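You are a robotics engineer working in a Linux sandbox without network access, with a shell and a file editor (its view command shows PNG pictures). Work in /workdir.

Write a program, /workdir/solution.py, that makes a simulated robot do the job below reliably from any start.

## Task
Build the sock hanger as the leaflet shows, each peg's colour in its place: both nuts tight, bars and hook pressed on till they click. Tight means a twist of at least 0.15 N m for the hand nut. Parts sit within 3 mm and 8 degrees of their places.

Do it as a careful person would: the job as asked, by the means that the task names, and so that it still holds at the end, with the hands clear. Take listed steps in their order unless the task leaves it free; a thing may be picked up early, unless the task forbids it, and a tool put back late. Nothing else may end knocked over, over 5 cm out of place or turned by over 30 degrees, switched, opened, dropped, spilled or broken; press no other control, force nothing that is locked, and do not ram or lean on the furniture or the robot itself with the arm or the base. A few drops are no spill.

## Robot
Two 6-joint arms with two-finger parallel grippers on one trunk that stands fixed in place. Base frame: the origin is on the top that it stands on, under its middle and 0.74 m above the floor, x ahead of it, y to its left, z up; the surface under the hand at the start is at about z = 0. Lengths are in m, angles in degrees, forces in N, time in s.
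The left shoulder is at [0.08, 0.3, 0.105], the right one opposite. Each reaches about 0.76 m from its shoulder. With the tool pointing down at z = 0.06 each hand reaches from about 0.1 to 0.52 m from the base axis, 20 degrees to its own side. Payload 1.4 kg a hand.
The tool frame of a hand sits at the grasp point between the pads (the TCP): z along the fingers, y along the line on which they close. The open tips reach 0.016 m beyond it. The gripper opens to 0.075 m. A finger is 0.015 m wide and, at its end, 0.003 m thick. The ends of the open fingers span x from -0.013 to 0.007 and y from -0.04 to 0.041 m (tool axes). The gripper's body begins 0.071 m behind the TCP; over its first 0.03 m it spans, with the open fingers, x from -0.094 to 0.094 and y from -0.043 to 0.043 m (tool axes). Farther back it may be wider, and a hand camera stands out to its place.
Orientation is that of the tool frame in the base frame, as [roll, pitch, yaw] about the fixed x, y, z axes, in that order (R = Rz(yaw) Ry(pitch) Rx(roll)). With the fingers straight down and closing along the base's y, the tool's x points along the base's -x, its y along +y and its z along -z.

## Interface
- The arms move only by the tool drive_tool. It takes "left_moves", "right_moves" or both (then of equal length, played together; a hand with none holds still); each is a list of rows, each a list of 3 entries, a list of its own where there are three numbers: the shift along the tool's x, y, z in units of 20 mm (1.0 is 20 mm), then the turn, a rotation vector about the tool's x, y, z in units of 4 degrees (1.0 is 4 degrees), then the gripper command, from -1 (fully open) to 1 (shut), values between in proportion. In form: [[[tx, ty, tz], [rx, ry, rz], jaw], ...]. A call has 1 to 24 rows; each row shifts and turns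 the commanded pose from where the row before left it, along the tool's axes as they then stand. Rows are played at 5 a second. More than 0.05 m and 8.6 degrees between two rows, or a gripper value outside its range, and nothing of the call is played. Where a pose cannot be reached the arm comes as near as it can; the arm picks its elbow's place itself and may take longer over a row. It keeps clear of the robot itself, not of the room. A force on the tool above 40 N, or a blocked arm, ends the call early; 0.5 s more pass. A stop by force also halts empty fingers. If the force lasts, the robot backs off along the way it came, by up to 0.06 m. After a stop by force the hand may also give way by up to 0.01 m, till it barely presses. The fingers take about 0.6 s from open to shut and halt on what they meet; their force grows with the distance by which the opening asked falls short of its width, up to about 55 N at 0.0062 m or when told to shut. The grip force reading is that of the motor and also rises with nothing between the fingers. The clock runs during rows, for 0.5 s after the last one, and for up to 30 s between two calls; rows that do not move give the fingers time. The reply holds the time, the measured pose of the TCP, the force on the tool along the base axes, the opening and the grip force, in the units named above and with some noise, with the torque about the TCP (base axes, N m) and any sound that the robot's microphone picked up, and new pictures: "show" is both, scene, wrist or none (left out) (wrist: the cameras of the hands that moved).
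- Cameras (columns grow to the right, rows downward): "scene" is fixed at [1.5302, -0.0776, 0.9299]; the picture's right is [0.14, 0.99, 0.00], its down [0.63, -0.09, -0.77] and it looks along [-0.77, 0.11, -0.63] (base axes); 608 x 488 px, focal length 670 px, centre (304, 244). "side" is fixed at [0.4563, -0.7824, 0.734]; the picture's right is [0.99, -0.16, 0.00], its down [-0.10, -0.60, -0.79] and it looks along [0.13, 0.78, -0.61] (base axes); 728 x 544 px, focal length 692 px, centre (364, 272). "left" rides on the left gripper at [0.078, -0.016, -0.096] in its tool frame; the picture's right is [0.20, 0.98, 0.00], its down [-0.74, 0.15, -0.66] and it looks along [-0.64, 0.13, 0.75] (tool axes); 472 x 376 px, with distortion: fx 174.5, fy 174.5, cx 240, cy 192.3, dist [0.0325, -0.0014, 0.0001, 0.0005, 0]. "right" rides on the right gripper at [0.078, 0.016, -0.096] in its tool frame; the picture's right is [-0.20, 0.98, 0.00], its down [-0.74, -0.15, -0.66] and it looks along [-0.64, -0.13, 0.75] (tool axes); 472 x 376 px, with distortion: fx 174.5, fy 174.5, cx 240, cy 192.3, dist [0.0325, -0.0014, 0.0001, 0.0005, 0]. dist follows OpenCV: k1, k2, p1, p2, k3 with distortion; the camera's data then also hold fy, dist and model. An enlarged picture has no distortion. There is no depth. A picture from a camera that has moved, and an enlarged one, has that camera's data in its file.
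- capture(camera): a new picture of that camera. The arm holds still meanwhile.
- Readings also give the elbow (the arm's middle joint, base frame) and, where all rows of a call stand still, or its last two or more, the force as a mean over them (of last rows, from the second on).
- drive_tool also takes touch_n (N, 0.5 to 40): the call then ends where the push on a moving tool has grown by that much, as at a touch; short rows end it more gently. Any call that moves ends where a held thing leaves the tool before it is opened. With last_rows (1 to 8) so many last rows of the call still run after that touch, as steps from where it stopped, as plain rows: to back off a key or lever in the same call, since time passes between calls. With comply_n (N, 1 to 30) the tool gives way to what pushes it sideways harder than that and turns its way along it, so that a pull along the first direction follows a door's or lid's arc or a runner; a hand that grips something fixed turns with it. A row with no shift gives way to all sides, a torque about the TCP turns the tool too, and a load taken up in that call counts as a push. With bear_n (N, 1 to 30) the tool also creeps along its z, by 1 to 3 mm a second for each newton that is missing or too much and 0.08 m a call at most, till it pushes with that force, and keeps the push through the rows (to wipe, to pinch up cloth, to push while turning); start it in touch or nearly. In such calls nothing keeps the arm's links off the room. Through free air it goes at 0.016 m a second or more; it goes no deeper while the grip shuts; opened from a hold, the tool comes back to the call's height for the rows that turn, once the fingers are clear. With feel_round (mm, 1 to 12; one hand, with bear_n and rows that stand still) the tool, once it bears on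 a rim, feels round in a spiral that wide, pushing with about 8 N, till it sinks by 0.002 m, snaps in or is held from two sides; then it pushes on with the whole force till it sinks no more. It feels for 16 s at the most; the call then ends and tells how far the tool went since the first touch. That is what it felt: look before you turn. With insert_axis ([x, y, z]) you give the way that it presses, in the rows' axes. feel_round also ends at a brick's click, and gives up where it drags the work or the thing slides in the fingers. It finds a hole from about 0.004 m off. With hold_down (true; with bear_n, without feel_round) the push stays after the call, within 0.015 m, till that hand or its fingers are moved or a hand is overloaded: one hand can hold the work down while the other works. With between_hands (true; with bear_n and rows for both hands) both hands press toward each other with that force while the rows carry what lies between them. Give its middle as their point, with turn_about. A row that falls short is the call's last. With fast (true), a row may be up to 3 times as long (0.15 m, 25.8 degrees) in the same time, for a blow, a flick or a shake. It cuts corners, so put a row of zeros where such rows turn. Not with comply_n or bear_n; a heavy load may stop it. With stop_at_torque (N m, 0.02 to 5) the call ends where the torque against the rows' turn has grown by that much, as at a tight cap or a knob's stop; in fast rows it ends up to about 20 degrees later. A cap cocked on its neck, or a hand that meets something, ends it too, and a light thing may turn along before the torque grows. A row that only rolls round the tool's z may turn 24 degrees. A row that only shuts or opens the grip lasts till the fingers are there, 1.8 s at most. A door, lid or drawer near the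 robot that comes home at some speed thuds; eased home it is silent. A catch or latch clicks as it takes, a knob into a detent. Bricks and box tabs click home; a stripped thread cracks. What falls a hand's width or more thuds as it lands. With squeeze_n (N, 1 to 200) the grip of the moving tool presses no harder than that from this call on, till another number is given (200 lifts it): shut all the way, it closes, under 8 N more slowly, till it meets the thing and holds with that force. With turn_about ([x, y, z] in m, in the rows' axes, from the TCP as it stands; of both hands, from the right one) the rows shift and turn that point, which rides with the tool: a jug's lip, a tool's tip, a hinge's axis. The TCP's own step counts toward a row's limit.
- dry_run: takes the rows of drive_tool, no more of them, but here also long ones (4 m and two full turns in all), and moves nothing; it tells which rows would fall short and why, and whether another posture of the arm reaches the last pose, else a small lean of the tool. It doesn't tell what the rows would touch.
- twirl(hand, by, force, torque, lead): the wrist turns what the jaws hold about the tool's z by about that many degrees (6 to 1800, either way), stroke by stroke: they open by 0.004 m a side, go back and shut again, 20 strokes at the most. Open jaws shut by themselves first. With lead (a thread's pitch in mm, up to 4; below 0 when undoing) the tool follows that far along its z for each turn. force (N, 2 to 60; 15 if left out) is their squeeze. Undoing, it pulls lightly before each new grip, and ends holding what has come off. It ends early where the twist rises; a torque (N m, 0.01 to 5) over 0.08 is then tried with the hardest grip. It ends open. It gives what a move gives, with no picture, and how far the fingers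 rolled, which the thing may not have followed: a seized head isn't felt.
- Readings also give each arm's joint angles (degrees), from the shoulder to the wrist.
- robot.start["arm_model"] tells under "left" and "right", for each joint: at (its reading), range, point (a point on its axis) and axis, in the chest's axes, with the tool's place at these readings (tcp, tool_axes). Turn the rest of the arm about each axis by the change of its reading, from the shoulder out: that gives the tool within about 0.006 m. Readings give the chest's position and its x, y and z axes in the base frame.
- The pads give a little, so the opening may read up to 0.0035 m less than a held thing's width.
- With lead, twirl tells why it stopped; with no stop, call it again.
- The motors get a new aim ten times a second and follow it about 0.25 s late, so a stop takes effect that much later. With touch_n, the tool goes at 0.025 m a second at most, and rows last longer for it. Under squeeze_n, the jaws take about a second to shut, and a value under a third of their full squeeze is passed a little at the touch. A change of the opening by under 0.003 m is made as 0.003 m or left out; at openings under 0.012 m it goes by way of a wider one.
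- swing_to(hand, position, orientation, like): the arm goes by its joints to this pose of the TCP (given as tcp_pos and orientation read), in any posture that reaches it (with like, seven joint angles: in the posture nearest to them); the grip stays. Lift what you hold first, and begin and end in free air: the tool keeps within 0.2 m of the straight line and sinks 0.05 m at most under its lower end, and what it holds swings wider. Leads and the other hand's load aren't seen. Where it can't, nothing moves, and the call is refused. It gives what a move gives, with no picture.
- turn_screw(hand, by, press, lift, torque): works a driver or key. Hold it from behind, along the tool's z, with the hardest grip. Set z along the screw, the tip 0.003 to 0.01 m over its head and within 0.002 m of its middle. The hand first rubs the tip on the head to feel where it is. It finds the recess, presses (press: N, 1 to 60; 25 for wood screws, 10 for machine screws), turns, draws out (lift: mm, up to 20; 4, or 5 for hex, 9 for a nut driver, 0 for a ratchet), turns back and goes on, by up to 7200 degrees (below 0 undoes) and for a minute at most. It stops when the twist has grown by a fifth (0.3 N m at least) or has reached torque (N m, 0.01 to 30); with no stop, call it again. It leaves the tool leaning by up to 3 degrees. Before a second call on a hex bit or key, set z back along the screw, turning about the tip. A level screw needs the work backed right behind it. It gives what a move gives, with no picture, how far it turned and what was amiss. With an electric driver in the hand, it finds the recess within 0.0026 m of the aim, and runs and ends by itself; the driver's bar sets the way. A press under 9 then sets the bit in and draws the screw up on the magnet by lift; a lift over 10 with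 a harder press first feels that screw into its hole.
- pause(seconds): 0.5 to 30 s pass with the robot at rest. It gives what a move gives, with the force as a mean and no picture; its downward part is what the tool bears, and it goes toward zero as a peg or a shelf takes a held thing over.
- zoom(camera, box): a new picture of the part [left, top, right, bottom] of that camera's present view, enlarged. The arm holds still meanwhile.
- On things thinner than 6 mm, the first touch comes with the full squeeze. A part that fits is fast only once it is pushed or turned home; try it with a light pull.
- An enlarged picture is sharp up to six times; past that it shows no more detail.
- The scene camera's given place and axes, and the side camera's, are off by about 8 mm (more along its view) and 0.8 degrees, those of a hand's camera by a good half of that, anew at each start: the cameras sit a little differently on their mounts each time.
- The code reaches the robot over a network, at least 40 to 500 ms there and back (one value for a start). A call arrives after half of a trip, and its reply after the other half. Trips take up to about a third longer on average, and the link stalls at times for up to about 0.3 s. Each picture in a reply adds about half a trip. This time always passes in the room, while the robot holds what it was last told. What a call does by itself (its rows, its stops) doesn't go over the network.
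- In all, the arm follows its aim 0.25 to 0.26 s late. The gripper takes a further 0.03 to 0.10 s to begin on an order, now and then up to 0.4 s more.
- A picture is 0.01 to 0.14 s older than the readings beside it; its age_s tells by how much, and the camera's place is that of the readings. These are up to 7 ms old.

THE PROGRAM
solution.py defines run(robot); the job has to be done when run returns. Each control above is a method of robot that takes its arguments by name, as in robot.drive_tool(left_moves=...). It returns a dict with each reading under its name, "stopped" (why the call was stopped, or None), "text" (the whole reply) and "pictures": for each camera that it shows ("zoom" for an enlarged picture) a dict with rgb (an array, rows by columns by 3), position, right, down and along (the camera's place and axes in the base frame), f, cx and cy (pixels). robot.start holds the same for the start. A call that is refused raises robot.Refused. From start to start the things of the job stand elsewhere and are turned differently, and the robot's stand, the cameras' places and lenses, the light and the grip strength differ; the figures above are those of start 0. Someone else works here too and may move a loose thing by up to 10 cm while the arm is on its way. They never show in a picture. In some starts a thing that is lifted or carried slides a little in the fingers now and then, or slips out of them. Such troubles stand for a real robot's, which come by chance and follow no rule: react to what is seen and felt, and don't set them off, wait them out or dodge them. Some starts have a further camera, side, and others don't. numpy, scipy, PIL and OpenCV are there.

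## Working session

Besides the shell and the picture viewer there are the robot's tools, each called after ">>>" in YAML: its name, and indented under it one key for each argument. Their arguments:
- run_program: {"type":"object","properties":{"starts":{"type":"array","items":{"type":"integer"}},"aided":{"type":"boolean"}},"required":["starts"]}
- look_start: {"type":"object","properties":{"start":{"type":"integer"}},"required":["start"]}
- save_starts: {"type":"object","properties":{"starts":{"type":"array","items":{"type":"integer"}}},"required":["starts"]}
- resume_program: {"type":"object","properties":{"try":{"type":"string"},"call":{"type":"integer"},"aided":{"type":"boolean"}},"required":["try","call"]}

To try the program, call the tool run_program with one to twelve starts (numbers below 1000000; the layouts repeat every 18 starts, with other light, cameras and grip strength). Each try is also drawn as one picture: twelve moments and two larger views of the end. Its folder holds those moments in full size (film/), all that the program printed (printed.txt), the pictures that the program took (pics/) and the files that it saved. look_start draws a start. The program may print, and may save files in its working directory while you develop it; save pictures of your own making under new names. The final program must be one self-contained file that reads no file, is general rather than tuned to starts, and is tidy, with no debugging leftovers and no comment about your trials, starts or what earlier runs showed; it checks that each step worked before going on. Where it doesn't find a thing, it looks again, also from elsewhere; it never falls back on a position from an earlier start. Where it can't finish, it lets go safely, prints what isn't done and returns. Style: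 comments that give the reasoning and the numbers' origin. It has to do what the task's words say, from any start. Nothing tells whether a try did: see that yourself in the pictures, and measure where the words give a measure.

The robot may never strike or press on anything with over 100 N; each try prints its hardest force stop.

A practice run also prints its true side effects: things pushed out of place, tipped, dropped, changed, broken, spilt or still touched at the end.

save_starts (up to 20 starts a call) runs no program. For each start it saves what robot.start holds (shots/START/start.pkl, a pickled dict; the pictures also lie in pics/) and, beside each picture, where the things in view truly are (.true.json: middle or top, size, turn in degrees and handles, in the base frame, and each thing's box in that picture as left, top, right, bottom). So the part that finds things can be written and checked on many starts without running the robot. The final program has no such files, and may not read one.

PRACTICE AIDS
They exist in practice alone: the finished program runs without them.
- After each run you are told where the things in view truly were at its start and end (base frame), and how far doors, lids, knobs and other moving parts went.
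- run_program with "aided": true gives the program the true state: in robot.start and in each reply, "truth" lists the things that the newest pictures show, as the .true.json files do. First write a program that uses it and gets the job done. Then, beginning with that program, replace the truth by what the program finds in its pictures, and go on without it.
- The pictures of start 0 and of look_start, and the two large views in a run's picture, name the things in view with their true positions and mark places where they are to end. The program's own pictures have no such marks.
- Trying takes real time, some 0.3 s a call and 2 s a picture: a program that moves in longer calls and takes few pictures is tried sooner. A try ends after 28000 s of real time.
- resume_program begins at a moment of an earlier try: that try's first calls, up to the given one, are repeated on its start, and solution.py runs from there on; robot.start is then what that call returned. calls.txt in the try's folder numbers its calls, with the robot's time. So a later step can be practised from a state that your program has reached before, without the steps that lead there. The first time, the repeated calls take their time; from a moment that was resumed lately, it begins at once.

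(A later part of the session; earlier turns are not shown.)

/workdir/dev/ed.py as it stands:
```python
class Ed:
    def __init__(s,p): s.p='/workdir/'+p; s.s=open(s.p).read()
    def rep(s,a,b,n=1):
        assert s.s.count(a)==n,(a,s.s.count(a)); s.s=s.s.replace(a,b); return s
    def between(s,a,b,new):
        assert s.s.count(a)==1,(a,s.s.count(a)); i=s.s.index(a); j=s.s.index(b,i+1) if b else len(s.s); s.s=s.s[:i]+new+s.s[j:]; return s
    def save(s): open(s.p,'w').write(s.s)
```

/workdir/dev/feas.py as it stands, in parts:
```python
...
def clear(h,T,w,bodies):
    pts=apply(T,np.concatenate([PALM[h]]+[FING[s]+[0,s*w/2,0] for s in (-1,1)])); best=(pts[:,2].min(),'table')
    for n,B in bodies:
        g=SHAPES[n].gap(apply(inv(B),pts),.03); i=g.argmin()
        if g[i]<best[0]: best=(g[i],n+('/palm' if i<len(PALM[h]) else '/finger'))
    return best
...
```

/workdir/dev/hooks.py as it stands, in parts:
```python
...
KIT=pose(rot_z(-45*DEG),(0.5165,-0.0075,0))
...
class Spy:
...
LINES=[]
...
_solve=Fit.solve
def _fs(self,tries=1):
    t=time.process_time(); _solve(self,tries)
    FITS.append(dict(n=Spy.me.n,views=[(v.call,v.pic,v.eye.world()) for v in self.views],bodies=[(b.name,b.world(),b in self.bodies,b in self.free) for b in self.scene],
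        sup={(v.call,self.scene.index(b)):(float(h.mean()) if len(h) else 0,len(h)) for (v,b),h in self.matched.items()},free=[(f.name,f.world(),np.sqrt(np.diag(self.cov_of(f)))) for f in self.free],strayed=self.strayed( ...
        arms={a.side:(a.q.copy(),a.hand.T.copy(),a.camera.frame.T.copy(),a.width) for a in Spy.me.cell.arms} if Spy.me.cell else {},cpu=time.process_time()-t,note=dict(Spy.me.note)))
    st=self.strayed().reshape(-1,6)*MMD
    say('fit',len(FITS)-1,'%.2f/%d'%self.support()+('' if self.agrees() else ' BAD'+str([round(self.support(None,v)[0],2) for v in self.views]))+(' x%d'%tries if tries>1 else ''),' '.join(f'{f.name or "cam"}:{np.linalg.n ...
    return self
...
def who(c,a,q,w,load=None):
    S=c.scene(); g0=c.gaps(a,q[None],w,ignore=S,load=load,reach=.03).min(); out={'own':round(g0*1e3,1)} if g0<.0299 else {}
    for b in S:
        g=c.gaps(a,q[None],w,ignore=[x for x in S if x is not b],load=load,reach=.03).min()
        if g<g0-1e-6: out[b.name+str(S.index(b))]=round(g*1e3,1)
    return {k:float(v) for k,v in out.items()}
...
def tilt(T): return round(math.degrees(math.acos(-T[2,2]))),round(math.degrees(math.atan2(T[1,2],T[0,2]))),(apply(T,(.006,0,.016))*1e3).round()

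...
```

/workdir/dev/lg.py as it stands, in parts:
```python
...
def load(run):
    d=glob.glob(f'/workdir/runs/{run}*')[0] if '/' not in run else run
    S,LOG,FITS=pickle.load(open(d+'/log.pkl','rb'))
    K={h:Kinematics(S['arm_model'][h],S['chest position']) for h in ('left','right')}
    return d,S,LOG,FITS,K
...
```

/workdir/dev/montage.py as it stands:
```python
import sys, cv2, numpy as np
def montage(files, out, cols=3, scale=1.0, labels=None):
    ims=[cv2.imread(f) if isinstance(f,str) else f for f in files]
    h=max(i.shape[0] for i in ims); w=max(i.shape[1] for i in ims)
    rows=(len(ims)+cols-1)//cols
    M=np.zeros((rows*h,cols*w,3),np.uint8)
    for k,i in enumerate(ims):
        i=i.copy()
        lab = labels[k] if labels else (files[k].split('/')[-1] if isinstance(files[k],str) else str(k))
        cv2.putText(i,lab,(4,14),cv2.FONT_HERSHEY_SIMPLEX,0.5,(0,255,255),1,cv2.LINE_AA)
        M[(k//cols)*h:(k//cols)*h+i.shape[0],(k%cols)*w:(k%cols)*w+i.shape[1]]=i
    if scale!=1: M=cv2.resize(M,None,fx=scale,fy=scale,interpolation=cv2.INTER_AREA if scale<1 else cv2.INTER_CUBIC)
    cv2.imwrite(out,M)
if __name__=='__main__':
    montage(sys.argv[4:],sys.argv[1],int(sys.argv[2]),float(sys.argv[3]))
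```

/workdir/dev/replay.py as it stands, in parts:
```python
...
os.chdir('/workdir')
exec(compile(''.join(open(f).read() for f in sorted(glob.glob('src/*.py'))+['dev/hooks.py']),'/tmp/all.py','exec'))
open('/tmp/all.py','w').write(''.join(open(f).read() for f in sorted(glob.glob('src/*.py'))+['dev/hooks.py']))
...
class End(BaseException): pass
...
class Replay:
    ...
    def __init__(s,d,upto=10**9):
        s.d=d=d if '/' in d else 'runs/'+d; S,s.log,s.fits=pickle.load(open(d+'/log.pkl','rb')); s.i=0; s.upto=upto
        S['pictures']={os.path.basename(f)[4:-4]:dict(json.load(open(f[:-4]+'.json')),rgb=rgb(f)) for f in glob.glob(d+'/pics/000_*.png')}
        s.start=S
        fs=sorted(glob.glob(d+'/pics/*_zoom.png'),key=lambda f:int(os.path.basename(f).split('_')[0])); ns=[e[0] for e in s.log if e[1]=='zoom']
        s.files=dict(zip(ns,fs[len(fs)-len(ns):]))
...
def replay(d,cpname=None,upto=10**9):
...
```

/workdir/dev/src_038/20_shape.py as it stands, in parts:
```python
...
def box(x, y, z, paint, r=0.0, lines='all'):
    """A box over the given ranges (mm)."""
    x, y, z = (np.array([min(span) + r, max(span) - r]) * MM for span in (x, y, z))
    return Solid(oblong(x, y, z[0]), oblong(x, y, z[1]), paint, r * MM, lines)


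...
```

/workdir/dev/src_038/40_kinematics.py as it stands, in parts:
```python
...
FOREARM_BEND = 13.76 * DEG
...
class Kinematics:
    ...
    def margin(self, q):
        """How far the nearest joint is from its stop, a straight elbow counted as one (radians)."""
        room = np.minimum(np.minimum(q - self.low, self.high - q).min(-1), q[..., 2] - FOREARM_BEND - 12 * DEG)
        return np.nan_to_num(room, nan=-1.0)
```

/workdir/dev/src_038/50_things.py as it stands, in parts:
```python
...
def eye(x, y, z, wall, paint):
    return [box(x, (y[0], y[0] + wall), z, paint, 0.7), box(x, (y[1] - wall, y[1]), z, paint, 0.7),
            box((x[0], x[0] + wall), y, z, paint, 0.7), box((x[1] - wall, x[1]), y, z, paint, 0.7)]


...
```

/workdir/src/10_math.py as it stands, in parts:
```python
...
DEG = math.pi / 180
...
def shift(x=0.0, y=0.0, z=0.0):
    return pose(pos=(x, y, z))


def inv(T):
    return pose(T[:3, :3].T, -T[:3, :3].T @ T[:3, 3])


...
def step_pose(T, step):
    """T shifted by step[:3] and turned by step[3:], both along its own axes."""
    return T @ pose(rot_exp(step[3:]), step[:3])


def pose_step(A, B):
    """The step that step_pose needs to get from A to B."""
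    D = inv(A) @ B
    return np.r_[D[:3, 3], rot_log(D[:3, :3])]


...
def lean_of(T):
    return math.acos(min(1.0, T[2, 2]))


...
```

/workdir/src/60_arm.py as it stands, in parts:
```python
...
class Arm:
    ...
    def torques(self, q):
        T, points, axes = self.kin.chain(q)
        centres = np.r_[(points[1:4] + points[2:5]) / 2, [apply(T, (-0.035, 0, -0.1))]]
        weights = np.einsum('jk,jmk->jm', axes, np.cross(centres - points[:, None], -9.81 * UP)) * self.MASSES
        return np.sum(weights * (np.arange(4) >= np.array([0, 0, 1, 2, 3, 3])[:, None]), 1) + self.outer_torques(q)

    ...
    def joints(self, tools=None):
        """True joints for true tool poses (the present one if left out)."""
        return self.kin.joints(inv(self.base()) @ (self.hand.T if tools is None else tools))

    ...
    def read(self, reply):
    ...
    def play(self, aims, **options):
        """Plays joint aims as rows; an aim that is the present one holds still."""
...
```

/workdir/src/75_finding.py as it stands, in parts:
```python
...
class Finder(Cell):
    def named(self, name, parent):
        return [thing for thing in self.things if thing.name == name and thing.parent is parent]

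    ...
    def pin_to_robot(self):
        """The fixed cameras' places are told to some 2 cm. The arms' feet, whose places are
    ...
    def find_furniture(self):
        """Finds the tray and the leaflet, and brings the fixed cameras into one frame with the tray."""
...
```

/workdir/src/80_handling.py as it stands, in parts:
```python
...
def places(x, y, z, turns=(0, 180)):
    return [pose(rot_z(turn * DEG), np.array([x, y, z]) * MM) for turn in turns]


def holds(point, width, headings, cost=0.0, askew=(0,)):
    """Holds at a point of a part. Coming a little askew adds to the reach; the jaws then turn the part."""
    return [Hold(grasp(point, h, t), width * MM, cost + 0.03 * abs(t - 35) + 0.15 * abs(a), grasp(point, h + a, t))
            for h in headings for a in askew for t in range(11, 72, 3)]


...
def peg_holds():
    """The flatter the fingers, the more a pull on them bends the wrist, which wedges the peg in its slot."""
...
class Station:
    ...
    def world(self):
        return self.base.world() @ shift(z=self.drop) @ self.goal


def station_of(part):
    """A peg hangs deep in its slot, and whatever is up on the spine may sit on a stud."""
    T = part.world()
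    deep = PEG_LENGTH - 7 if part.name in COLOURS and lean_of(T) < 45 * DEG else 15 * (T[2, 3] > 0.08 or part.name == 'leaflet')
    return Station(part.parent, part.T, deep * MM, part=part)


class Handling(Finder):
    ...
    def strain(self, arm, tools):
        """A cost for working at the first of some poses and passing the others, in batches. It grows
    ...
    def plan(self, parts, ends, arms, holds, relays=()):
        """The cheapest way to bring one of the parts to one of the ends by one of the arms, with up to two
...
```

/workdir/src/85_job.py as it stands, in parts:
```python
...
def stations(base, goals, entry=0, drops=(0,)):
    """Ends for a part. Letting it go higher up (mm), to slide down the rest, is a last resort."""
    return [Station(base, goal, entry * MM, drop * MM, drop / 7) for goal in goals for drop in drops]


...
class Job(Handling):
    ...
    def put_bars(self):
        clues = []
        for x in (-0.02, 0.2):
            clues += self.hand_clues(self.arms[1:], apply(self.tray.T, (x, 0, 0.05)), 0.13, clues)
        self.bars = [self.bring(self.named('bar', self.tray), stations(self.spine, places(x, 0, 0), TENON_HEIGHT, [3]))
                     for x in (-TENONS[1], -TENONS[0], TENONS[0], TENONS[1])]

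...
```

```bash
cd /workdir; python3 - <<'E'
import sys; sys.path.insert(0,'/workdir/dev')
from ed import Ed
e=Ed('src/80_handling.py')
e.between('def peg_holds():','def round_holds','''def peg_holds():
    """The flatter the fingers, the more a pull on them bends the wrist. That can wedge a peg in its slot
    if it tips the peg across its width, where it has least play."""
    point, askew = np.array([0, 0, 2]), (0, -5, 5)
    narrow = holds(point, 13.7, (-90, 90), askew=askew)
    for hold in narrow:
        hold.cost += 0.6 * max(0.0, 121 - lean_of(hold.T) / DEG)
    return narrow + holds(point, 23.6, (0, 180), askew=askew)


''')
e.save()
E
export OMP_NUM_THREADS=1 OPENBLAS_NUM_THREADS=1
cat > /tmp/t1.py <<'E'
exec(open('/workdir/dev/replay.py').read())
for s in map(int,sys.argv[1:]):
    S=pickle.load(open(f'shots/{s}/start.pkl','rb'))
    class R:
        start=S
        class Refused(Exception): pass
        def zoom(s,camera,box):
            p=dict(S['pictures'][camera]); im=np.asarray(p['rgb']); H,W=im.shape[:2]; k=W/(box[2]-box[0])
            p['rgb']=cv2.resize(im[box[1]:box[3],box[0]:box[2]],(W,H),interpolation=cv2.INTER_CUBIC); p['f']*=k; p['cx']=(p['cx']-box[0])*k; p['cy']=(p['cy']-box[1])*k
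            return {'pictures':{'zoom':p},'stopped':None}
    LINES.clear(); rb=Spy(R()); c=Job(rb); rb.cell=c; t=time.time()
    ok=c.find_furniture()
    if ok: c.pin_to_robot()
    print(s,ok,[l.split('] ')[1] for l in LINES if 'leaflet 0' in l or '] pin' in l],ok and pose_step(KIT,c.tray.T)[[0,1,5]]*MMD[[0,1,5]],ok and pose_step(c.tray.T,c.leaflet.T)[[0,1,5]]*MMD[[0,1,5]],round(time.time()-t),flush=True)
E
(python3 /tmp/t1.py 0 1 2 3 4 5 6 7 8 9 10 11 12 > /tmp/a.txt 2>&1 & python3 /tmp/t1.py 13 14 15 16 17 18 19 20 100 20002 300003 777777 54321 > /tmp/b.txt 2>&1; wait); cat /tmp/a.txt /tmp/b.txt | sed 's/\([0-9]\.[0-9][0-9]\)[0-9]*/\1/g; s/\[ *-\?[0-9][^]]*\]'"'"'/'"'"'/g' | cut -c1-200
```

```text
0 True ['leaflet 0.88', 'pin 0.38 63 '] [-0.1   5.17  0.33] [ -55.61 -172.66   -0.65] 2
1 True ['leaflet 0.95', 'pin 0.60 64 '] [0.11 3.63 0.32] [-110.53 -197.12   12.75] 2
2 True ['leaflet 0.90', 'pin 0.56 67 '] [-5.62  0.69  0.35] [ -78.55 -176.43    7.37] 2
3 True ['leaflet 0.83', 'pin 0.49 95 '] [ 1.45 -0.41 -0.13] [ -63.18 -166.01   -3.57] 2
4 True ['leaflet 0.92', 'pin 0.53 58 '] [ 3.03 -7.48 -1.02] [ -76.58 -163.04    0.06] 2
5 True ['leaflet 0.93', 'pin 0.53 101 '] [ 4.96  0.79 -0.11] [ -74.01 -164.55    2.25] 2
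6 True ['leaflet 0.98', 'pin 0.52 103 '] [ 2.06  0.03 -0.14] [ -63.33 -173.75   -0.05] 2
7 True ['leaflet 0.97', 'pin 0.46 94 '] [ 2.89 -1.83 -0.26] [ -66.66 -164.6    -1.83] 2
8 True ['leaflet 0.85', 'pin 0.45 97 '] [  5.77 -22.3   -2.44] [ -72.41 -174.44    1.08] 2
9 True ['leaflet 0.89', 'pin 0.5 90 '] [ 4.49 -2.02 -0.39] [ -66.69 -163.84   -8.6 ] 2
10 True ['leaflet 0.98', 'pin 0.50 102 '] [5.48 1.96 0.03] [ -73.91 -166.78   -5.03] 2
11 True ['leaflet 0.92', 'pin 0.55 104 '] [ 3.32 -2.1  -0.3 ] [ -61.69 -163.74   -9.47] 2
12 True ['leaflet 0.91', 'pin 0.40 71 '] [3.14 3.29 1.75] [ -53.19 -175.94    0.67] 2
13 True ['leaflet 0.97', 'pin 0.48 97 '] [ 2.7  -1.93 -0.35] [ -85.39 -163.71   -2.75] 2
14 True ['leaflet 0.64', 'pin 0.43 92 '] [  2.08 -22.26  -2.27] [ -86.73 -178.06    6.81] 2
15 True ['leaflet 0.85', 'pin 0.60 93 '] [ 1.53  0.18 -0.02] [ -87.45 -171.23    0.79] 2
16 True ['leaflet 0.84', 'pin 0.49 102 '] [-0.27  0.83 -0.06] [ -73.42 -181.78    8.75] 2
17 True ['leaflet 0.99', 'pin 0.51 95 '] [ 5.76  0.88 -0.13] [ -62.14 -168.83   -4.8 ] 2
18 True ['leaflet 0.97', 'pin 0.41 78 '] [-4.19 -1.01  0.09] [ -58.39 -170.08   -0.38] 2
19 True ['leaflet 0.92', 'pin 0.64 56 '] [ 1.46 -3.14 -0.29] [-111.77 -197.92   12.71] 2
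20 True ['leaflet 0.97', 'pin 0.47 95 '] [ 0.72 -1.44 -0.22] [ -77.82 -177.3     7.14] 2
100 True ['leaflet 0.98', 'pin 0.55 96 '] [ 2.12  0.57 -0.01] [ -77.29 -166.83   -6.05] 2
20002 True ['leaflet 0.83', 'pin 0.56 98 '] [-1.72 -2.7  -0.26] [ -77.53 -163.      0.2 ] 2
300003 True ['leaflet 0.85', 'pin 0.55 99 '] [ 3.12 -1.07 -0.2 ] [ -88.38 -171.64    0.82] 2
777777 True ['leaflet 0.93', 'pin 0.55 94 '] [ 0.95 -1.48 -0.17] [ -86.22 -171.03    0.75] 2
54321 True ['leaflet 0.78', 'pin 0.53 100 '] [5.64 1.71 0.  ] [ -87.53 -171.22    0.52] 2
```

```bash
cd /workdir; export OMP_NUM_THREADS=1 OPENBLAS_NUM_THREADS=1
cat > /tmp/t2.py <<'E'
exec(open('/workdir/dev/replay.py').read())
ims=[]
for d in sorted(glob.glob('runs/038_start*'))+sorted(glob.glob('runs/037_start*')):
    c=replay(d)
    try:
        ok=c.find_furniture(); T0=c.tray.T.copy(); c.pin_to_robot()
    except End as e: print(d,e); continue
    print(d[5:],[l.split('] ')[1][:16] for l in LINES if 'leaflet 0' in l or '] pin' in l],pose_step(KIT,T0)[[0,1,5]]*MMD[[0,1,5]],pose_step(KIT,c.tray.T)[[0,1,5]]*MMD[[0,1,5]],flush=True)
E
python3 /tmp/t2.py 2>&1 | cut -c1-200
```

```text
runs/038_start0 diverged at 5: logged swing_to None, asked zoom scene
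038_start1 ['leaflet 0.956521', 'pin 0.6363636363'] [10.41 16.98 -0.1 ] [ 1.57 -3.33 -0.49]
038_start10 ['leaflet 0.980952', 'pin 0.5882352941'] [-25.16   0.29  -0.2 ] [ 2.52  0.25 -0.08]
038_start11 ['leaflet 0.915422', 'pin 0.6442307692'] [-8.82  0.92 -0.39] [ 2.17 -2.7  -0.36]
038_start14 ['leaflet 0.676616', 'pin 0.5578947368'] [-11.69   6.74  -0.48] [ 0.12 -5.62 -0.67]
038_start2 ['leaflet 0.892376', 'pin 0.6865671641'] [ 1.2   0.68 -0.36] [-6.29 10.18  1.18]
038_start3 ['leaflet 0.849246', 'pin 0.6105263157'] [ -0.39 -12.08   0.55] [ 0.61 -4.12 -0.49]
038_start4 ['leaflet 0.934782', 'pin 0.6206896551'] [-12.95  12.27  -1.47] [ 1.86 -3.67 -0.61]
038_start5 ['leaflet 0.947368', 'pin 0.6633663366'] [-10.82  -6.72  -0.26] [ 3.31 -0.97 -0.27]
038_start6 ['leaflet 0.985781', 'pin 0.5196078431'] [-10.61   1.05  -0.08] [ 0.93 -0.38 -0.19]
038_start8 ['leaflet 0.859649', 'pin 0.5816326530'] [-2.37 -8.62  0.11] [-1.26 -2.39 -0.43]
038_start9 ['leaflet 0.932926', 'pin 0.7727272727'] [-22.77 -11.44   0.06] [ 2.92 -2.82 -0.48]
037_start0 ['leaflet 0.879120', 'pin 0.7301587301'] [ 2.28 -5.21 -0.4 ] [-6.05  9.83  1.12]
037_start1 ['leaflet 0.956521', 'pin 0.6363636363'] [13.13 17.84 -0.02] [ 1.67 -3.75 -0.54]
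037_start11 ['leaflet 0.920398', 'pin 0.6442307692'] [-8.32  0.01 -0.37] [ 2.12 -2.61 -0.35]
037_start14 ['leaflet 0.676616', 'pin 0.5789473684'] [-11.68   6.73  -0.48] [ 0.13 -5.81 -0.69]
037_start17 ['leaflet 0.994818', 'pin 0.6526315789'] [-12.75   6.68  -0.36] [ 2.4  -2.78 -0.45]
037_start2 ['leaflet 0.892376', 'pin 0.6865671641'] [ 1.2   0.68 -0.36] [-6.29 10.18  1.18]
037_start3 ['leaflet 0.843434', 'pin 0.6421052631'] [ -0.18 -12.63   0.52] [ 0.69 -3.98 -0.47]
037_start5 ['leaflet 0.951923', 'pin 0.6568627450'] [-10.41  -5.42  -0.21] [ 3.7  -1.3  -0.31]
037_start6 ['leaflet 0.985781', 'pin 0.5196078431'] [-10.61   1.05  -0.08] [ 0.87 -0.09 -0.15]
037_start9 ['leaflet 0.932515', 'pin 0.7727272727'] [-22.77 -11.44   0.06] [ 2.92 -2.88 -0.48]
```

```bash
cd /workdir; export OMP_NUM_THREADS=1 OPENBLAS_NUM_THREADS=1
sed -e "s/def _fs(self,tries=1)/def _fs(self,search=True,tries=1)/; s/_solve(self,tries)/_solve(self,search)/; s/+('' if self.agrees() else ' BAD'+str(\[round(self.support(None,v)\[0\],2) for v in self.views\]))//; /lag_var/d" dev/hooks.py > /tmp/hooks_old.py
sed -e "s#src/\*.py#dev/src_038/*.py#g; s#dev/hooks.py#/tmp/hooks_old.py#g" dev/replay.py > /tmp/replay_old.py
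cat > /tmp/t3.py <<'E'
exec(open('/tmp/replay_old.py').read())
for s,upto in ((1,10**9),(10,10**9)):
    c=replay(f'038_start{s}','staged')
    real=c.bring; n=[0]
    def br(parts,ends,arms=None):
        n[0]+=1
        if n[0]==4: raise End('4th')
        return real(parts,ends,arms)
    c.bring=br
    try: c.put_bars()
    except End as e: print(e)
    a=c.arms[1]; print(s,'base',a.errors[:6]*MMD,'tray',pose_step(KIT,c.tray.T)*MMD,'off',a.errors[6:12]/DEG)
    bar=c.named('bar',c.tray); ends=stations(c.spine,places(135,0,0),10,[3])
    H=[hold for side in (-1, 1) for y, width, askew in ((26, 12.9, 6), (37, 12.9, 6), (48, 12.9, 6), (85, 19.7, 12)) for hold in holds(np.array([0, side * y, 2]), width, [-side * 90], y / 60, range(-askew, askew + 1, 3))]
    LINES.clear(); w=c.plan(bar,ends,c.arms,H); print(LINES)
    st=station_of(bar[0])
    for h in H:
        tool=st.world()@h.reach
        if abs(inv(h.T)[0,3])>0 and np.isfinite(x:=c.strain(a,np.array([tool,st.world()@h.hover,shift(z=st.rise)@tool]))) and x<9:
            q=a.joints(tool); print(tilt(inv(KIT)@tool),'strain %.1f'%x,'margin %.1f'%(a.kin.margin(q)/DEG),'bend %.0f'%((q[2]-FOREARM_BEND)/DEG),who(c,a,q,h.opening))
E
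python3 /tmp/t3.py 2>&1 | cut -c1-200 | head -50
```

```text
4th
1 base [-28.73   0.51  -3.42   0.19   0.42  -0.57] tray [ 1.4  -1.41 -0.    0.   -0.   -0.26] off [-0.14 -0.23 -1.09 -3.92 -0.49  0.25]
["[156 222s] plan bar 14.6 50 [('right', [346.0, 0.0, 20.0], (59, 90)), ('right', [135.0, 0.0, 91.0], (59, 90))]"]
(71, 84, array([348., -35.,  22.])) strain 4.2 margin 8.7 bend 21 {'own': -31.0}
(68, 84, array([348., -46.,  22.])) strain 4.9 margin 7.4 bend 19 {'own': -23.0}
(71, 84, array([348., -46.,  22.])) strain 2.3 margin 15.5 bend 27 {'own': -31.0}
(71, 87, array([348., -46.,  22.])) strain 4.7 margin 7.7 bend 20 {'own': -31.0}
(59, 78, array([348., -85.,  22.])) strain 2.2 margin 15.7 bend 28 {'own': 1.5, 'tray0': 1.4}
(62, 78, array([348., -84.,  22.])) strain 1.4 margin 23.2 bend 35 {'own': -6.8}
(65, 78, array([348., -84.,  22.])) strain 1.0 margin 29.1 bend 41 {'own': -15.0}
(68, 78, array([349., -83.,  22.])) strain 0.8 margin 34.0 bend 46 {'own': -23.0}
(71, 78, array([349., -83.,  22.])) strain 0.7 margin 38.1 bend 50 {'own': -31.0}
(59, 81, array([348., -85.,  22.])) strain 4.0 margin 9.4 bend 21 {'own': 1.5, 'tray0': 1.4}
(62, 81, array([348., -84.,  22.])) strain 1.9 margin 18.3 bend 30 {'own': -6.8}
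(65, 81, array([348., -84.,  22.])) strain 1.2 margin 24.9 bend 37 {'own': -15.0}
(68, 81, array([348., -83.,  22.])) strain 0.9 margin 30.2 bend 42 {'own': -23.0}
(71, 81, array([348., -83.,  22.])) strain 0.8 margin 34.6 bend 47 {'own': -31.0}
(62, 84, array([348., -84.,  22.])) strain 3.1 margin 11.8 bend 24 {'own': -6.8}
(65, 84, array([348., -84.,  22.])) strain 1.7 margin 19.6 bend 32 {'own': -15.0}
(68, 84, array([348., -83.,  22.])) strain 1.2 margin 25.6 bend 38 {'own': -23.0}
(71, 84, array([348., -83.,  22.])) strain 0.9 margin 30.4 bend 42 {'own': -31.0}
(65, 87, array([348., -84.,  22.])) strain 2.8 margin 12.7 bend 25 {'own': -15.0}
(68, 87, array([348., -83.,  22.])) strain 1.7 margin 19.9 bend 32 {'own': -23.0}
(71, 87, array([348., -83.,  22.])) strain 1.2 margin 25.4 bend 37 {'own': -31.0}
(68, 90, array([348., -83.,  22.])) strain 2.9 margin 12.3 bend 24 {'own': -23.0}
(71, 90, array([348., -83.,  22.])) strain 1.7 margin 19.2 bend 31 {'own': -31.0}
(71, 93, array([347., -83.,  22.])) strain 3.4 margin 10.7 bend 23 {'own': -31.0}
4th
10 base [-32.17  25.47  -2.59  -0.01  -0.52  -0.21] tray [-25.16   0.29   0.    -0.     0.    -0.2 ] off [-0.05  0.64 -0.91 -2.82  0.54 -5.64]
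["[194 198s] plan bar 6.7 70 [('right', [347.0, -0.0, 20.0], (56, 90)), ('right', [135.0, -0.0, 91.0], (57, 90))]"]
(68, 84, array([322., -22.,  22.])) strain 4.8 margin 7.5 bend 20 {'own': -23.4}
(71, 84, array([322., -22.,  22.])) strain 2.3 margin 15.6 bend 28 {'own': -31.4}
(71, 87, array([322., -22.,  22.])) strain 4.5 margin 8.1 bend 20 {'own': -31.4}
(65, 84, array([322., -34.,  22.])) strain 6.9 margin 5.3 bend 17 {'own': -15.3}
(68, 84, array([322., -33.,  22.])) strain 2.4 margin 14.6 bend 27 {'own': -23.4}
(71, 84, array([322., -33.,  22.])) strain 1.6 margin 21.0 bend 33 {'own': -31.4}
(68, 87, array([322., -33.,  22.])) strain 5.5 margin 6.6 bend 19 {'own': -23.4}
(71, 87, array([322., -33.,  22.])) strain 2.4 margin 14.9 bend 27 {'own': -31.4}
(71, 90, array([322., -33.,  22.])) strain 5.8 margin 6.1 bend 18 {'own': -31.4}
(65, 84, array([322., -45.,  22.])) strain 2.8 margin 12.8 bend 25 {'own': -15.3}
(68, 84, array([322., -44.,  22.])) strain 1.6 margin 20.1 bend 32 {'own': -23.4}
(71, 84, array([322., -44.,  22.])) strain 1.2 margin 25.5 bend 38 {'own': -31.4}
(68, 87, array([322., -44.,  22.])) strain 2.6 margin 13.6 bend 26 {'own': -23.4}
(71, 87, array([322., -44.,  22.])) strain 1.6 margin 20.2 bend 32 {'own': -31.4}
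(71, 90, array([322., -44.,  22.])) strain 2.7 margin 13.1 bend 25 {'own': -31.4}
(53, 78, array([322., -84.,  22.])) strain 4.5 margin 8.5 bend 21 {'own': 17.7, 'tray0': 14.0, 'bar16': 4.9}
(56, 78, array([322., -84.,  22.])) strain 1.8 margin 18.4 bend 30 {'own': 9.4, 'bar16': 4.9}
(59, 78, array([322., -83.,  22.])) strain 1.2 margin 25.6 bend 38 {'own': 1.1}
(62, 78, array([322., -83.,  22.])) strain 0.9 margin 31.5 bend 43 {'own': -7.2}
(65, 78, array([322., -82.,  22.])) strain 0.7 margin 36.4 bend 48 {'own': -15.3}
```

```bash
cd /workdir; export OMP_NUM_THREADS=1 OPENBLAS_NUM_THREADS=1
cat > dev/calib.py <<'E'
exec(open('/workdir/dev/replay.py').read())
from scipy.optimize import least_squares
def data(d,side):
    S,L,F=pickle.load(open(d+'/log.pkl','rb')); out=[]
    for f in F:
        names=[x[0] for x in f['free']]
        if side not in names or 'leaflet' in names: continue
        if not any(b[0]=='tray' and b[2] for b in f['bodies']): continue
        sup=list(f['sup'].values()); n=sum(c for _,c in sup)
        if n<150 or sum(a*c for a,c in sup)/n<.6: continue
        q,T,_,_=f['arms'][side]
        if out and np.abs(out[-1][0]-q).max()<2*DEG: out.pop()
        out.append((q,T))
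    return out
def run(d):
  c=replay(d)
  for a in c.arms:
    D=data(d,a.side)
    if len(D)<12: continue
    Q=np.array([x[0] for x in D]); TT=np.array([x[1] for x in D]); TQ=np.array([a.torques(q) for q in Q])
    sd=np.sqrt(np.diag(a.FIRST_COV))[:18]
    for label,tool,rot in (('A',1e-6,1e-6),('B',.01,1e-6),('C',.01,2*DEG)):
        s=np.r_[sd,[tool]*3,[rot]*3]; m=np.r_[a.errors[:18],np.zeros(6)]
        def res(x):
            e=m+x*s; B=step_pose(shift(*a.kin.base),e[:6])@shift(*-a.kin.base)
            P=B@a.kin.tool(Q+e[6:12]+e[12:18]*TQ)@step_pose(np.eye(4),e[18:24])
            return np.array([pose_step(p,t) for p,t in zip(P,TT)])*MMD
        r=least_squares(lambda x:np.r_[(res(x)/(1,1,1,.25,.25,.25)).ravel(),x],np.zeros(24)); e=m+r.x*s
        print(d[-3:],a.side[0],len(D),label,'rms',np.sqrt((res(r.x)**2).mean(0)),'base',(e[:6]*MMD).round(1),'off',(e[6:12]/DEG).round(1),'sag',(e[12:18]/DEG).round(1),'tool',(e[18:24]*MMD).round(1))
for s in sys.argv[1:]: run('runs/'+s)
E
python3 dev/calib.py 038_start2 038_start11 038_start3 038_start6 | cut -c1-230
```

```text
rt2 l 36 A rms [0.94 1.09 1.09 0.25 0.26 0.26] base [13.3  2.2 -4.5  0.3 -0.7 -0.5] off [-0.1 -0.  -0.4  2.9  1.7 -1.2] sag [0.  0.  0.1 0.6 1.6 0.5] tool [ 0. -0.  0. -0.  0.  0.]
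rt2 l 36 B rms [0.83 1.04 1.1  0.24 0.25 0.26] base [12.6  2.4 -3.   0.2 -0.7 -0.5] off [-0.1  0.2 -0.4  2.9  1.7 -1.2] sag [-0.   0.   0.   0.7  1.8  0.5] tool [ 1.  -0.6  1.5 -0.   0.   0. ]
rt2 l 36 C rms [0.83 1.01 1.08 0.23 0.18 0.24] base [13.   2.9 -4.   0.2 -0.7 -0.5] off [-0.1  0.  -0.6  2.8  1.8 -0.6] sag [0.  0.  0.1 0.3 0.7 0.6] tool [ 1.  -0.9  0.3 -0.2  0.4 -0.7]
rt2 r 71 A rms [0.74 1.25 1.11 0.18 0.13 0.19] base [-13.4   4.3   2.4  -0.3  -0.5  -0.7] off [-0.2  0.6 -0.2 -0.3  1.4 -0.3] sag [ 0.   0.   0.1 -0.2  0.9  0.6] tool [-0. -0.  0. -0.  0.  0.]
rt2 r 71 B rms [0.64 1.19 1.04 0.18 0.13 0.17] base [-16.4   2.7   4.   -0.2  -0.5  -0.7] off [-0.2  0.6 -0.4 -0.7  1.4 -0.3] sag [0.  0.  0.1 0.1 1.5 0.6] tool [-1.2 -0.6  3.6 -0.   0.   0. ]
rt2 r 71 C rms [0.64 1.19 1.03 0.18 0.13 0.17] base [-16.5   2.7   4.1  -0.2  -0.6  -0.7] off [-0.2  0.7 -0.4 -0.7  1.4 -0.2] sag [-0.   0.   0.2  0.2  1.4  0.6] tool [-1.  -0.7  3.7 -0.1  0.1 -0.2]
t11 l 48 A rms [1.52 1.82 1.43 0.3  0.29 0.22] base [ 7.2 -3.  -1.1  0.4 -0.4 -0.8] off [-0.2 -0.3  1.   0.3 -1.8 -0.4] sag [ 0.   0.  -0.1  0.5  0.9  0.6] tool [-0. -0.  0. -0.  0.  0.]
t11 l 48 B rms [1.31 1.75 1.2  0.25 0.25 0.21] base [ 5.1 -2.3  1.7  0.2 -0.7 -0.7] off [-0.2  0.2  0.4  0.  -1.8 -0.3] sag [ 0.   0.  -0.   0.7  1.9  0.6] tool [-0.2 -1.   3.1 -0.   0.   0. ]
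t11 l 48 C rms [1.33 1.73 1.21 0.23 0.21 0.2 ] base [ 5.8 -1.6  1.   0.1 -0.8 -0.8] off [-0.2  0.1  0.3 -0.1 -1.7 -0.2] sag [-0.   0.   0.   0.4  1.1  0.6] tool [-0.1 -0.9  2.3 -0.2  0.3 -0.2]
t11 r 69 A rms [0.61 1.63 0.97 0.17 0.14 0.16] base [ 7.3  2.  -2.  -0.2 -0.1 -0.8] off [-0.2 -0.3 -0.2  2.5 -1.  -0.4] sag [ 0.   0.   0.1 -0.2  0.5  0.6] tool [-0. -0.  0. -0.  0. -0.]
t11 r 69 B rms [0.57 1.59 0.91 0.17 0.14 0.14] base [ 5.1  0.4 -0.  -0.1 -0.2 -0.8] off [-0.2 -0.3 -0.2  2.1 -1.1 -0.4] sag [-0.   0.   0.1  0.1  1.1  0.6] tool [-0.9 -0.1  3.4 -0.   0.  -0. ]
t11 r 69 C rms [0.59 1.59 0.87 0.17 0.13 0.13] base [ 4.9  0.5 -0.2  0.  -0.3 -0.8] off [-0.2 -0.3 -0.1  1.9 -0.9 -0.2] sag [-0.   0.   0.1  0.1  0.7  0.6] tool [-0.3 -0.   3.7 -0.2  0.2 -0.2]
rt3 l 44 A rms [0.75 0.88 1.02 0.22 0.25 0.25] base [-12.6   1.   -2.    0.4  -0.5  -0.5] off [-0.1 -0.2 -0.3 -3.1 -0.2  0.4] sag [ 0.   0.  -0.   0.5  1.   0.7] tool [-0. -0.  0. -0.  0.  0.]
rt3 l 44 B rms [0.69 0.84 0.92 0.21 0.24 0.25] base [-13.5   1.2  -0.1   0.3  -0.6  -0.5] off [-0.1 -0.1 -0.4 -3.3 -0.2  0.5] sag [0.  0.  0.  0.6 1.4 0.7] tool [ 0.6 -0.8  1.6 -0.   0.   0. ]
rt3 l 44 C rms [0.69 0.8  0.91 0.2  0.2  0.23] base [-12.7   2.   -1.    0.3  -0.6  -0.6] off [-0.1 -0.2 -0.5 -3.3 -0.1  0.2] sag [-0.   0.1  0.1  0.3  0.6  0.6] tool [ 0.6 -0.4  0.6 -0.2  0.3  0.3]
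rt3 r 76 A rms [0.86 1.43 1.08 0.22 0.19 0.19] base [ 7.9  7.7 -3.9 -0.7 -0.3 -1. ] off [-0.2  0.2  0.1  3.4 -0.8 -5.8] sag [-0.   0.  -0.1  0.6  0.2  0.7] tool [-0. -0.  0. -0.  0.  0.]
rt3 r 76 B rms [0.85 1.31 0.92 0.22 0.19 0.18] base [ 4.1  6.5 -5.3 -0.6 -0.4 -1. ] off [-0.2  0.2 -0.2  3.3 -0.9 -5.8] sag [ 0.   0.  -0.   0.9  0.9  0.6] tool [-3.3 -1.7  2.6 -0.   0.  -0. ]
rt3 r 76 C rms [0.85 1.31 0.9  0.22 0.19 0.17] base [ 3.8  6.6 -5.1 -0.6 -0.6 -1. ] off [-0.2  0.2 -0.1  3.  -0.7 -2.6] sag [ 0.   0.  -0.   1.   0.6  0.6] tool [-2.8 -3.6  3.  -0.2  0.2 -3.1]
rt6 l 27 A rms [1.19 0.94 1.13 0.3  0.33 0.24] base [-7.5 -1.2 -2.1  0.4 -0.4  0. ] off [ 0.  -0.1 -0.2 -2.1  0.7  1.3] sag [-0.   0.  -0.1  0.7  1.   0.6] tool [-0. -0.  0. -0.  0.  0.]
rt6 l 27 B rms [0.89 0.85 0.82 0.25 0.3  0.24] base [-9.7 -1.4  1.4  0.3 -0.6  0.1] off [ 0.   0.2 -0.3 -2.5  0.7  1.4] sag [0.  0.  0.  0.9 1.8 0.6] tool [-0.1 -0.4  3.5  0.   0.   0. ]
rt6 l 27 C rms [0.89 0.85 0.83 0.24 0.22 0.22] base [-10.   -1.7   0.1   0.3  -0.6   0.2] off [ 0.   0.  -0.5 -2.6  0.7  0.7] sag [0.  0.  0.1 0.6 0.8 0.6] tool [-0.1  0.2  2.4 -0.   0.4  0.8]
rt6 r 48 A rms [0.83 1.45 1.12 0.24 0.14 0.2 ] base [ 3.5  1.1  1.7 -0.5 -0.4 -0.6] off [-0.1  0.2  0.3  0.3 -1.4 -0.7] sag [-0.   0.   0.1 -0.1  0.4  0.6] tool [-0. -0.  0. -0.  0.  0.]
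rt6 r 48 B rms [0.73 1.28 1.   0.24 0.15 0.18] base [-0.6  0.7  0.5 -0.4 -0.5 -0.6] off [-0.2  0.2  0.2  0.3 -1.5 -0.7] sag [-0.   0.   0.   0.2  1.1  0.6] tool [-2.2 -2.5  3.  -0.   0.  -0. ]
rt6 r 48 C rms [0.72 1.29 0.94 0.23 0.14 0.16] base [-1.   1.   0.5 -0.3 -0.7 -0.6] off [-0.2  0.3  0.4 -0.1 -1.2 -0.3] sag [0.  0.  0.  0.3 0.6 0.6] tool [-1.3 -2.3  3.5 -0.3  0.3 -0.3]
```

```bash
cd /workdir; export OMP_NUM_THREADS=1 OPENBLAS_NUM_THREADS=1
cat > /tmp/t4.py <<'E'
src=open('/workdir/dev/calib.py').read().split('def run(d)')[0]; exec(src)
for d in sorted(glob.glob('runs/038_start*')):
  c=replay(d)
  for a in c.arms:
    D=data(d,a.side)
    if len(D)<6: continue
    S,L,F=pickle.load(open(d+'/log.pkl','rb')); tray=[b[1] for b in [f for f in F if a.side in [x[0] for x in f['free']]][3]['bodies'] if b[0]=='tray'][0]
    Q=np.array([x[0] for x in D]); TT=KIT@inv(tray)@np.array([x[1] for x in D]); TQ=np.array([a.torques(q) for q in Q])
    s=np.sqrt(np.diag(a.FIRST_COV))[:18]; s[:3]=.02; s[9:12]=3*DEG; m=a.errors[:18]
    def P(e,Q,TQ): return step_pose(shift(*a.kin.base),e[:6])@shift(*-a.kin.base)@a.kin.tool(Q+e[6:12]+e[12:18]*TQ)@shift(z=.003)
    def res(x): return np.array([pose_step(p,t) for p,t in zip(P(m+x*s,Q,TQ),TT)])*MMD
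    r=least_squares(lambda x:np.r_[(res(x)/(1,1,1,.25,.25,.25)).ravel(),x],np.zeros(18)); e=m+r.x*s
    print(d[-2:],a.side[0],len(D),'base',(e[:6]*MMD).round(1),'off',(e[6:12]/DEG).round(1),'start err',(((P(e,a.q,a.torques(a.q))@shift(z=-.003))-a.kin.tool(a.q))[:3,3]*1e3).round(1),'q0',(a.q/DEG).round()[[0,5]])
E
python3 /tmp/t4.py | cut -c1-200
```

```text
t1 l 6 base [ 1.4  1.  -0.2  0.3 -0.4  0.1] off [ 0.   0.2 -0.6  0.8  0.6 -0.3] start err [-0.5 -0.4  2. ] q0 [-1. -1.]
t1 r 16 base [-28.3  -1.8  -8.8  -0.1   0.   -0.3] off [-0.1 -1.3 -1.8 -3.6 -0.6  0.6] start err [-6.1 -7.4 -0.2] q0 [-15. -15.]
10 l 6 base [17.2 -3.2 -2.2  0.4 -0.4 -0.3] off [-0.1 -0.4 -0.2  4.2 -1.4 -1.5] start err [-0.6 -1.9  3. ] q0 [-0. -1.]
10 r 18 base [-14.5   4.3  -1.1  -0.3  -0.6  -0.1] off [-0.   0.2 -0.5 -3.1  0.4 -5.4] start err [-0.9 -5.7  0.7] q0 [-17. -16.]
11 l 48 base [ 3.7 -2.   1.9  0.3 -0.7 -0.5] off [-0.1  0.1  0.5 -0.  -1.8 -0.4] start err [ 2.6 -0.5  2.4] q0 [-0. -1.]
11 r 69 base [ 7.9  1.3  0.4 -0.1 -0.2 -0.5] off [-0.1 -0.3 -0.2  2.2 -1.1 -0.4] start err [-0.5  7.   1.6] q0 [-38. -38.]
t2 l 36 base [11.4  2.6 -2.1  0.2 -0.9  0.4] off [ 0.1  0.4 -0.8  2.7  1.7 -1.2] start err [1.  0.1 2.3] q0 [-1. -1.]
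t2 r 71 base [-3.4  2.2  5.  -0.2 -0.5  0.2] off [ 0.   0.7 -0.3 -0.7  1.4 -0.3] start err [-2.9 -1.2  3. ] q0 [-15. -15.]
t3 l 44 base [-14.8  -0.1   1.1   0.3  -0.7  -0.1] off [-0.   0.2 -0.6 -3.5 -0.2  0.5] start err [1.  0.1 1.2] q0 [-0. -1.]
t3 r 76 base [11.4  5.1 -1.8 -0.7 -0.4 -0.6] off [-0.1  0.2  0.1  3.1 -0.9 -5.8] start err [0.  3.6 2.3] q0 [-15. -16.]
t4 l 19 base [ 3.6  0.8  1.   0.5 -0.4  1.1] off [0.3 0.  0.5 1.  3.4 0.7] start err [-0.5 -0.5  1.9] q0 [-0. -1.]
t4 r 41 base [-3.3  1.   2.7 -0.3  0.   0.1] off [ 0.  -0.1 -0.3 -1.   0.  -2.9] start err [ 1.2 -2.   2.6] q0 [-15. -15.]
t5 l 6 base [13.1 -1.7 -1.   0.5 -0.4  0.1] off [ 0.   0.2 -0.4  3.5  0.5  3. ] start err [-0.9  0.3  2.3] q0 [-1. -1.]
t5 r 35 base [-28.3 -13.2  -1.   -1.4  -0.8   1.1] off [ 0.3  3.8 -4.5 -1.7  0.7  2. ] start err [  5.8 -15.5   9.5] q0 [-15. -15.]
t6 l 27 base [-11.1  -1.2   1.2   0.3  -0.6   0.3] off [ 0.1  0.2 -0.3 -2.5  0.7  1.3] start err [ 0.8 -0.4  1.4] q0 [-1. -1.]
t6 r 48 base [ 2.2  0.1  4.  -0.5 -0.5 -0.5] off [-0.1  0.3  0.5 -0.1 -1.4 -0.7] start err [0.1 1.2 2.3] q0 [-17. -16.]
t8 l 26 base [ 9.6 -2.9 -4.2  0.4 -0.6  0. ] off [ 0.   0.2 -0.5  2.7 -0.8  0.3] start err [ 0.4 -0.4  1.7] q0 [-0. -1.]
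t8 r 35 base [20.7  1.9 -3.6 -0.6 -1.  -0.1] off [-0.   0.3 -0.2  6.  -0.2 -3.5] start err [-5.7  6.7  2.9] q0 [-15. -15.]
t9 l 7 base [ 3.6 -1.4  2.2  0.5 -0.5 -0.1] off [-0.   0.2 -0.1  0.8 -0.6  0.6] start err [-1.   0.5  2.8] q0 [-1. -1.]
t9 r 79 base [-1.1 -0.9  4.5 -0.2 -0.6  0.3] off [ 0.1  0.2 -0.1 -1.   1.1  2.4] start err [-0.4 -1.6  3.2] q0 [-36. -36.]
```

```bash
cd /workdir; export OMP_NUM_THREADS=1 OPENBLAS_NUM_THREADS=1
cat > /tmp/t5.py <<'E'
src=open('/workdir/dev/calib.py').read().split('def run(d)')[0]; exec(src)
d='runs/038_start1'; c=replay(d); a=c.arms[1]; D=data(d,'right')
Q=np.array([x[0] for x in D]); TT=np.array([x[1] for x in D]); TQ=np.array([a.torques(q) for q in Q])
for j in (1,.3):
    s=np.sqrt(np.diag(a.FIRST_COV))[:18]; s[:3]=.02; s[9:12]=3*DEG; s[7:9]=j*DEG; m=a.errors[:18]
    def P(e,Q,TQ): return step_pose(shift(*a.kin.base),e[:6])@shift(*-a.kin.base)@a.kin.tool(Q+e[6:12]+e[12:18]*TQ)@shift(z=.003)
    def res(x): return np.array([pose_step(p,t) for p,t in zip(P(m+x*s,Q,TQ),TT)])*MMD
    r=least_squares(lambda x:np.r_[(res(x)/(1,1,1,.25,.25,.25)).ravel(),x],np.zeros(18)); e=m+r.x*s
    print('base',(e[:6]*MMD).round(1),'off',(e[6:12]/DEG).round(1))
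for q,x in zip(Q,res(r.x)): print((q/DEG).round(),x.round(1))
E
python3 /tmp/t5.py | cut -c1-200; grep "fit" runs/038_start1/trace.txt | grep " cam:\|right:" | head -14 | cut -c1-150
```

```text
base [-29.6  -1.6  -8.8  -0.1   0.   -0.5] off [-0.1 -1.3 -1.8 -3.6 -0.6  0.6]
base [-30.2  -2.1  -3.8  -0.   -0.   -0.5] off [-0.1 -0.5 -0.3 -4.2 -0.6  0.6]
[ 54.   4. 115.  11.  41.  30.] [-0.1 -1.   0.8 -0.5  0.2  0.5]
[11. 28. 73. 39. -1. -4.] [-2.7  1.3  1.  -0.1 -0.3  0.1]
[  3.  51.  60.  27. -34. -28.] [-2.2  2.   0.8 -0.1 -0.1 -0.3]
[  4.  54.  59.  24. -33. -27.] [-0.9  0.1 -1.6  0.4  0.2  0. ]
[ 46.  18. 102.  11.   1.  -0.] [ 0.5  0.   0.3 -0.1  0.1 -0.1]
[ 45.  17. 104.   9.   1.  -1.] [ 0.7  1.4  0.1 -0.1  0.2 -0.1]
[ 46.  13. 104.  10.   2.  -1.] [ 0.5 -1.1  0.7  0.1  0.1  0. ]
[ -5.  49.  61.  31. -40. -34.] [-2.   0.8 -0.5  0.5 -0.  -0.1]
[ -4.  51.  64.  26. -39. -33.] [-1.9 -0.3 -1.2  0.6 -0.3 -0.3]
[ 37.   6. 115.  11.  -7.  -6.] [ 0.2 -1.4  0.  -0.  -0.1  0. ]
[ 37.   4. 117.   8.  -5.  -6.] [ 0.5 -1.3  0.1  0.  -0.   0.1]
[ 37.   2. 117.  10.  -5.  -6.] [ 0.4 -1.6  0.4  0.1 -0.   0.1]
[ -7.  59.  41.  40. -39. -34.] [ 8.8  5.6  2.  -1.   0.9  0.7]
[ -6.  60.  44.  35. -38. -33.] [-0.6  0.6 -1.9  0.1 -0.4 -0.5]
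[ 14.  17. 101.  16. -24. -21.] [-0.5 -1.8 -1.   0.  -0.  -0. ]
[ 15.  14. 103.  15. -21. -18.] [-0.9 -1.7 -0.6  0.  -0.  -0.1]
[1 0s] fit 0 0.82/342 cam:3.5,0.3 tray:3.1,0.2(0.82/342) cpu0.0
[1 0s] fit 1 0.53/348 cam:18.9,1.9 tray:20.4,1.4(0.53/348) cpu0.0
[1 0s] fit 2 0.54/347 cam:19.0,1.8 tray:20.7,1.5(0.54/347) cpu0.0
[1 0s] fit 3 0.82/341 cam:3.4,0.2 tray:3.3,0.4(0.82/341) cpu0.0
[2 0s] fit 4 0.79/255 cam:15.1,0.2 tray:2.7,1.6(0.79/255) cpu0.1
[2 0s] fit 5 0.51/246 cam:9.1,1.3 tray:10.0,0.0(0.51/246) cpu0.0
[2 0s] fit 6 0.50/244 cam:8.9,1.2 tray:9.6,0.1(0.50/244) cpu0.0
[2 0s] fit 7 0.78/255 cam:14.7,0.1 tray:3.1,1.6(0.78/255) cpu0.0
[6 0s] fit 20 0.59/152 cam:20.5,0.2 cpu0.1
[13 14s] fit 21 0.94/140 cam:2.5,0.2 cpu0.1
[15 16s] fit 22 0.88/164 cam:0.5,0.3 cpu0.0
[18 21s] fit 23 0.97/147 cam:11.4,0.6 cpu0.1
[20 23s] fit 24 0.80/162 cam:0.7,0.4 cpu0.0
[22 23s] fit 25 0.84/795 cam:9.0,0.5 cpu0.1
```

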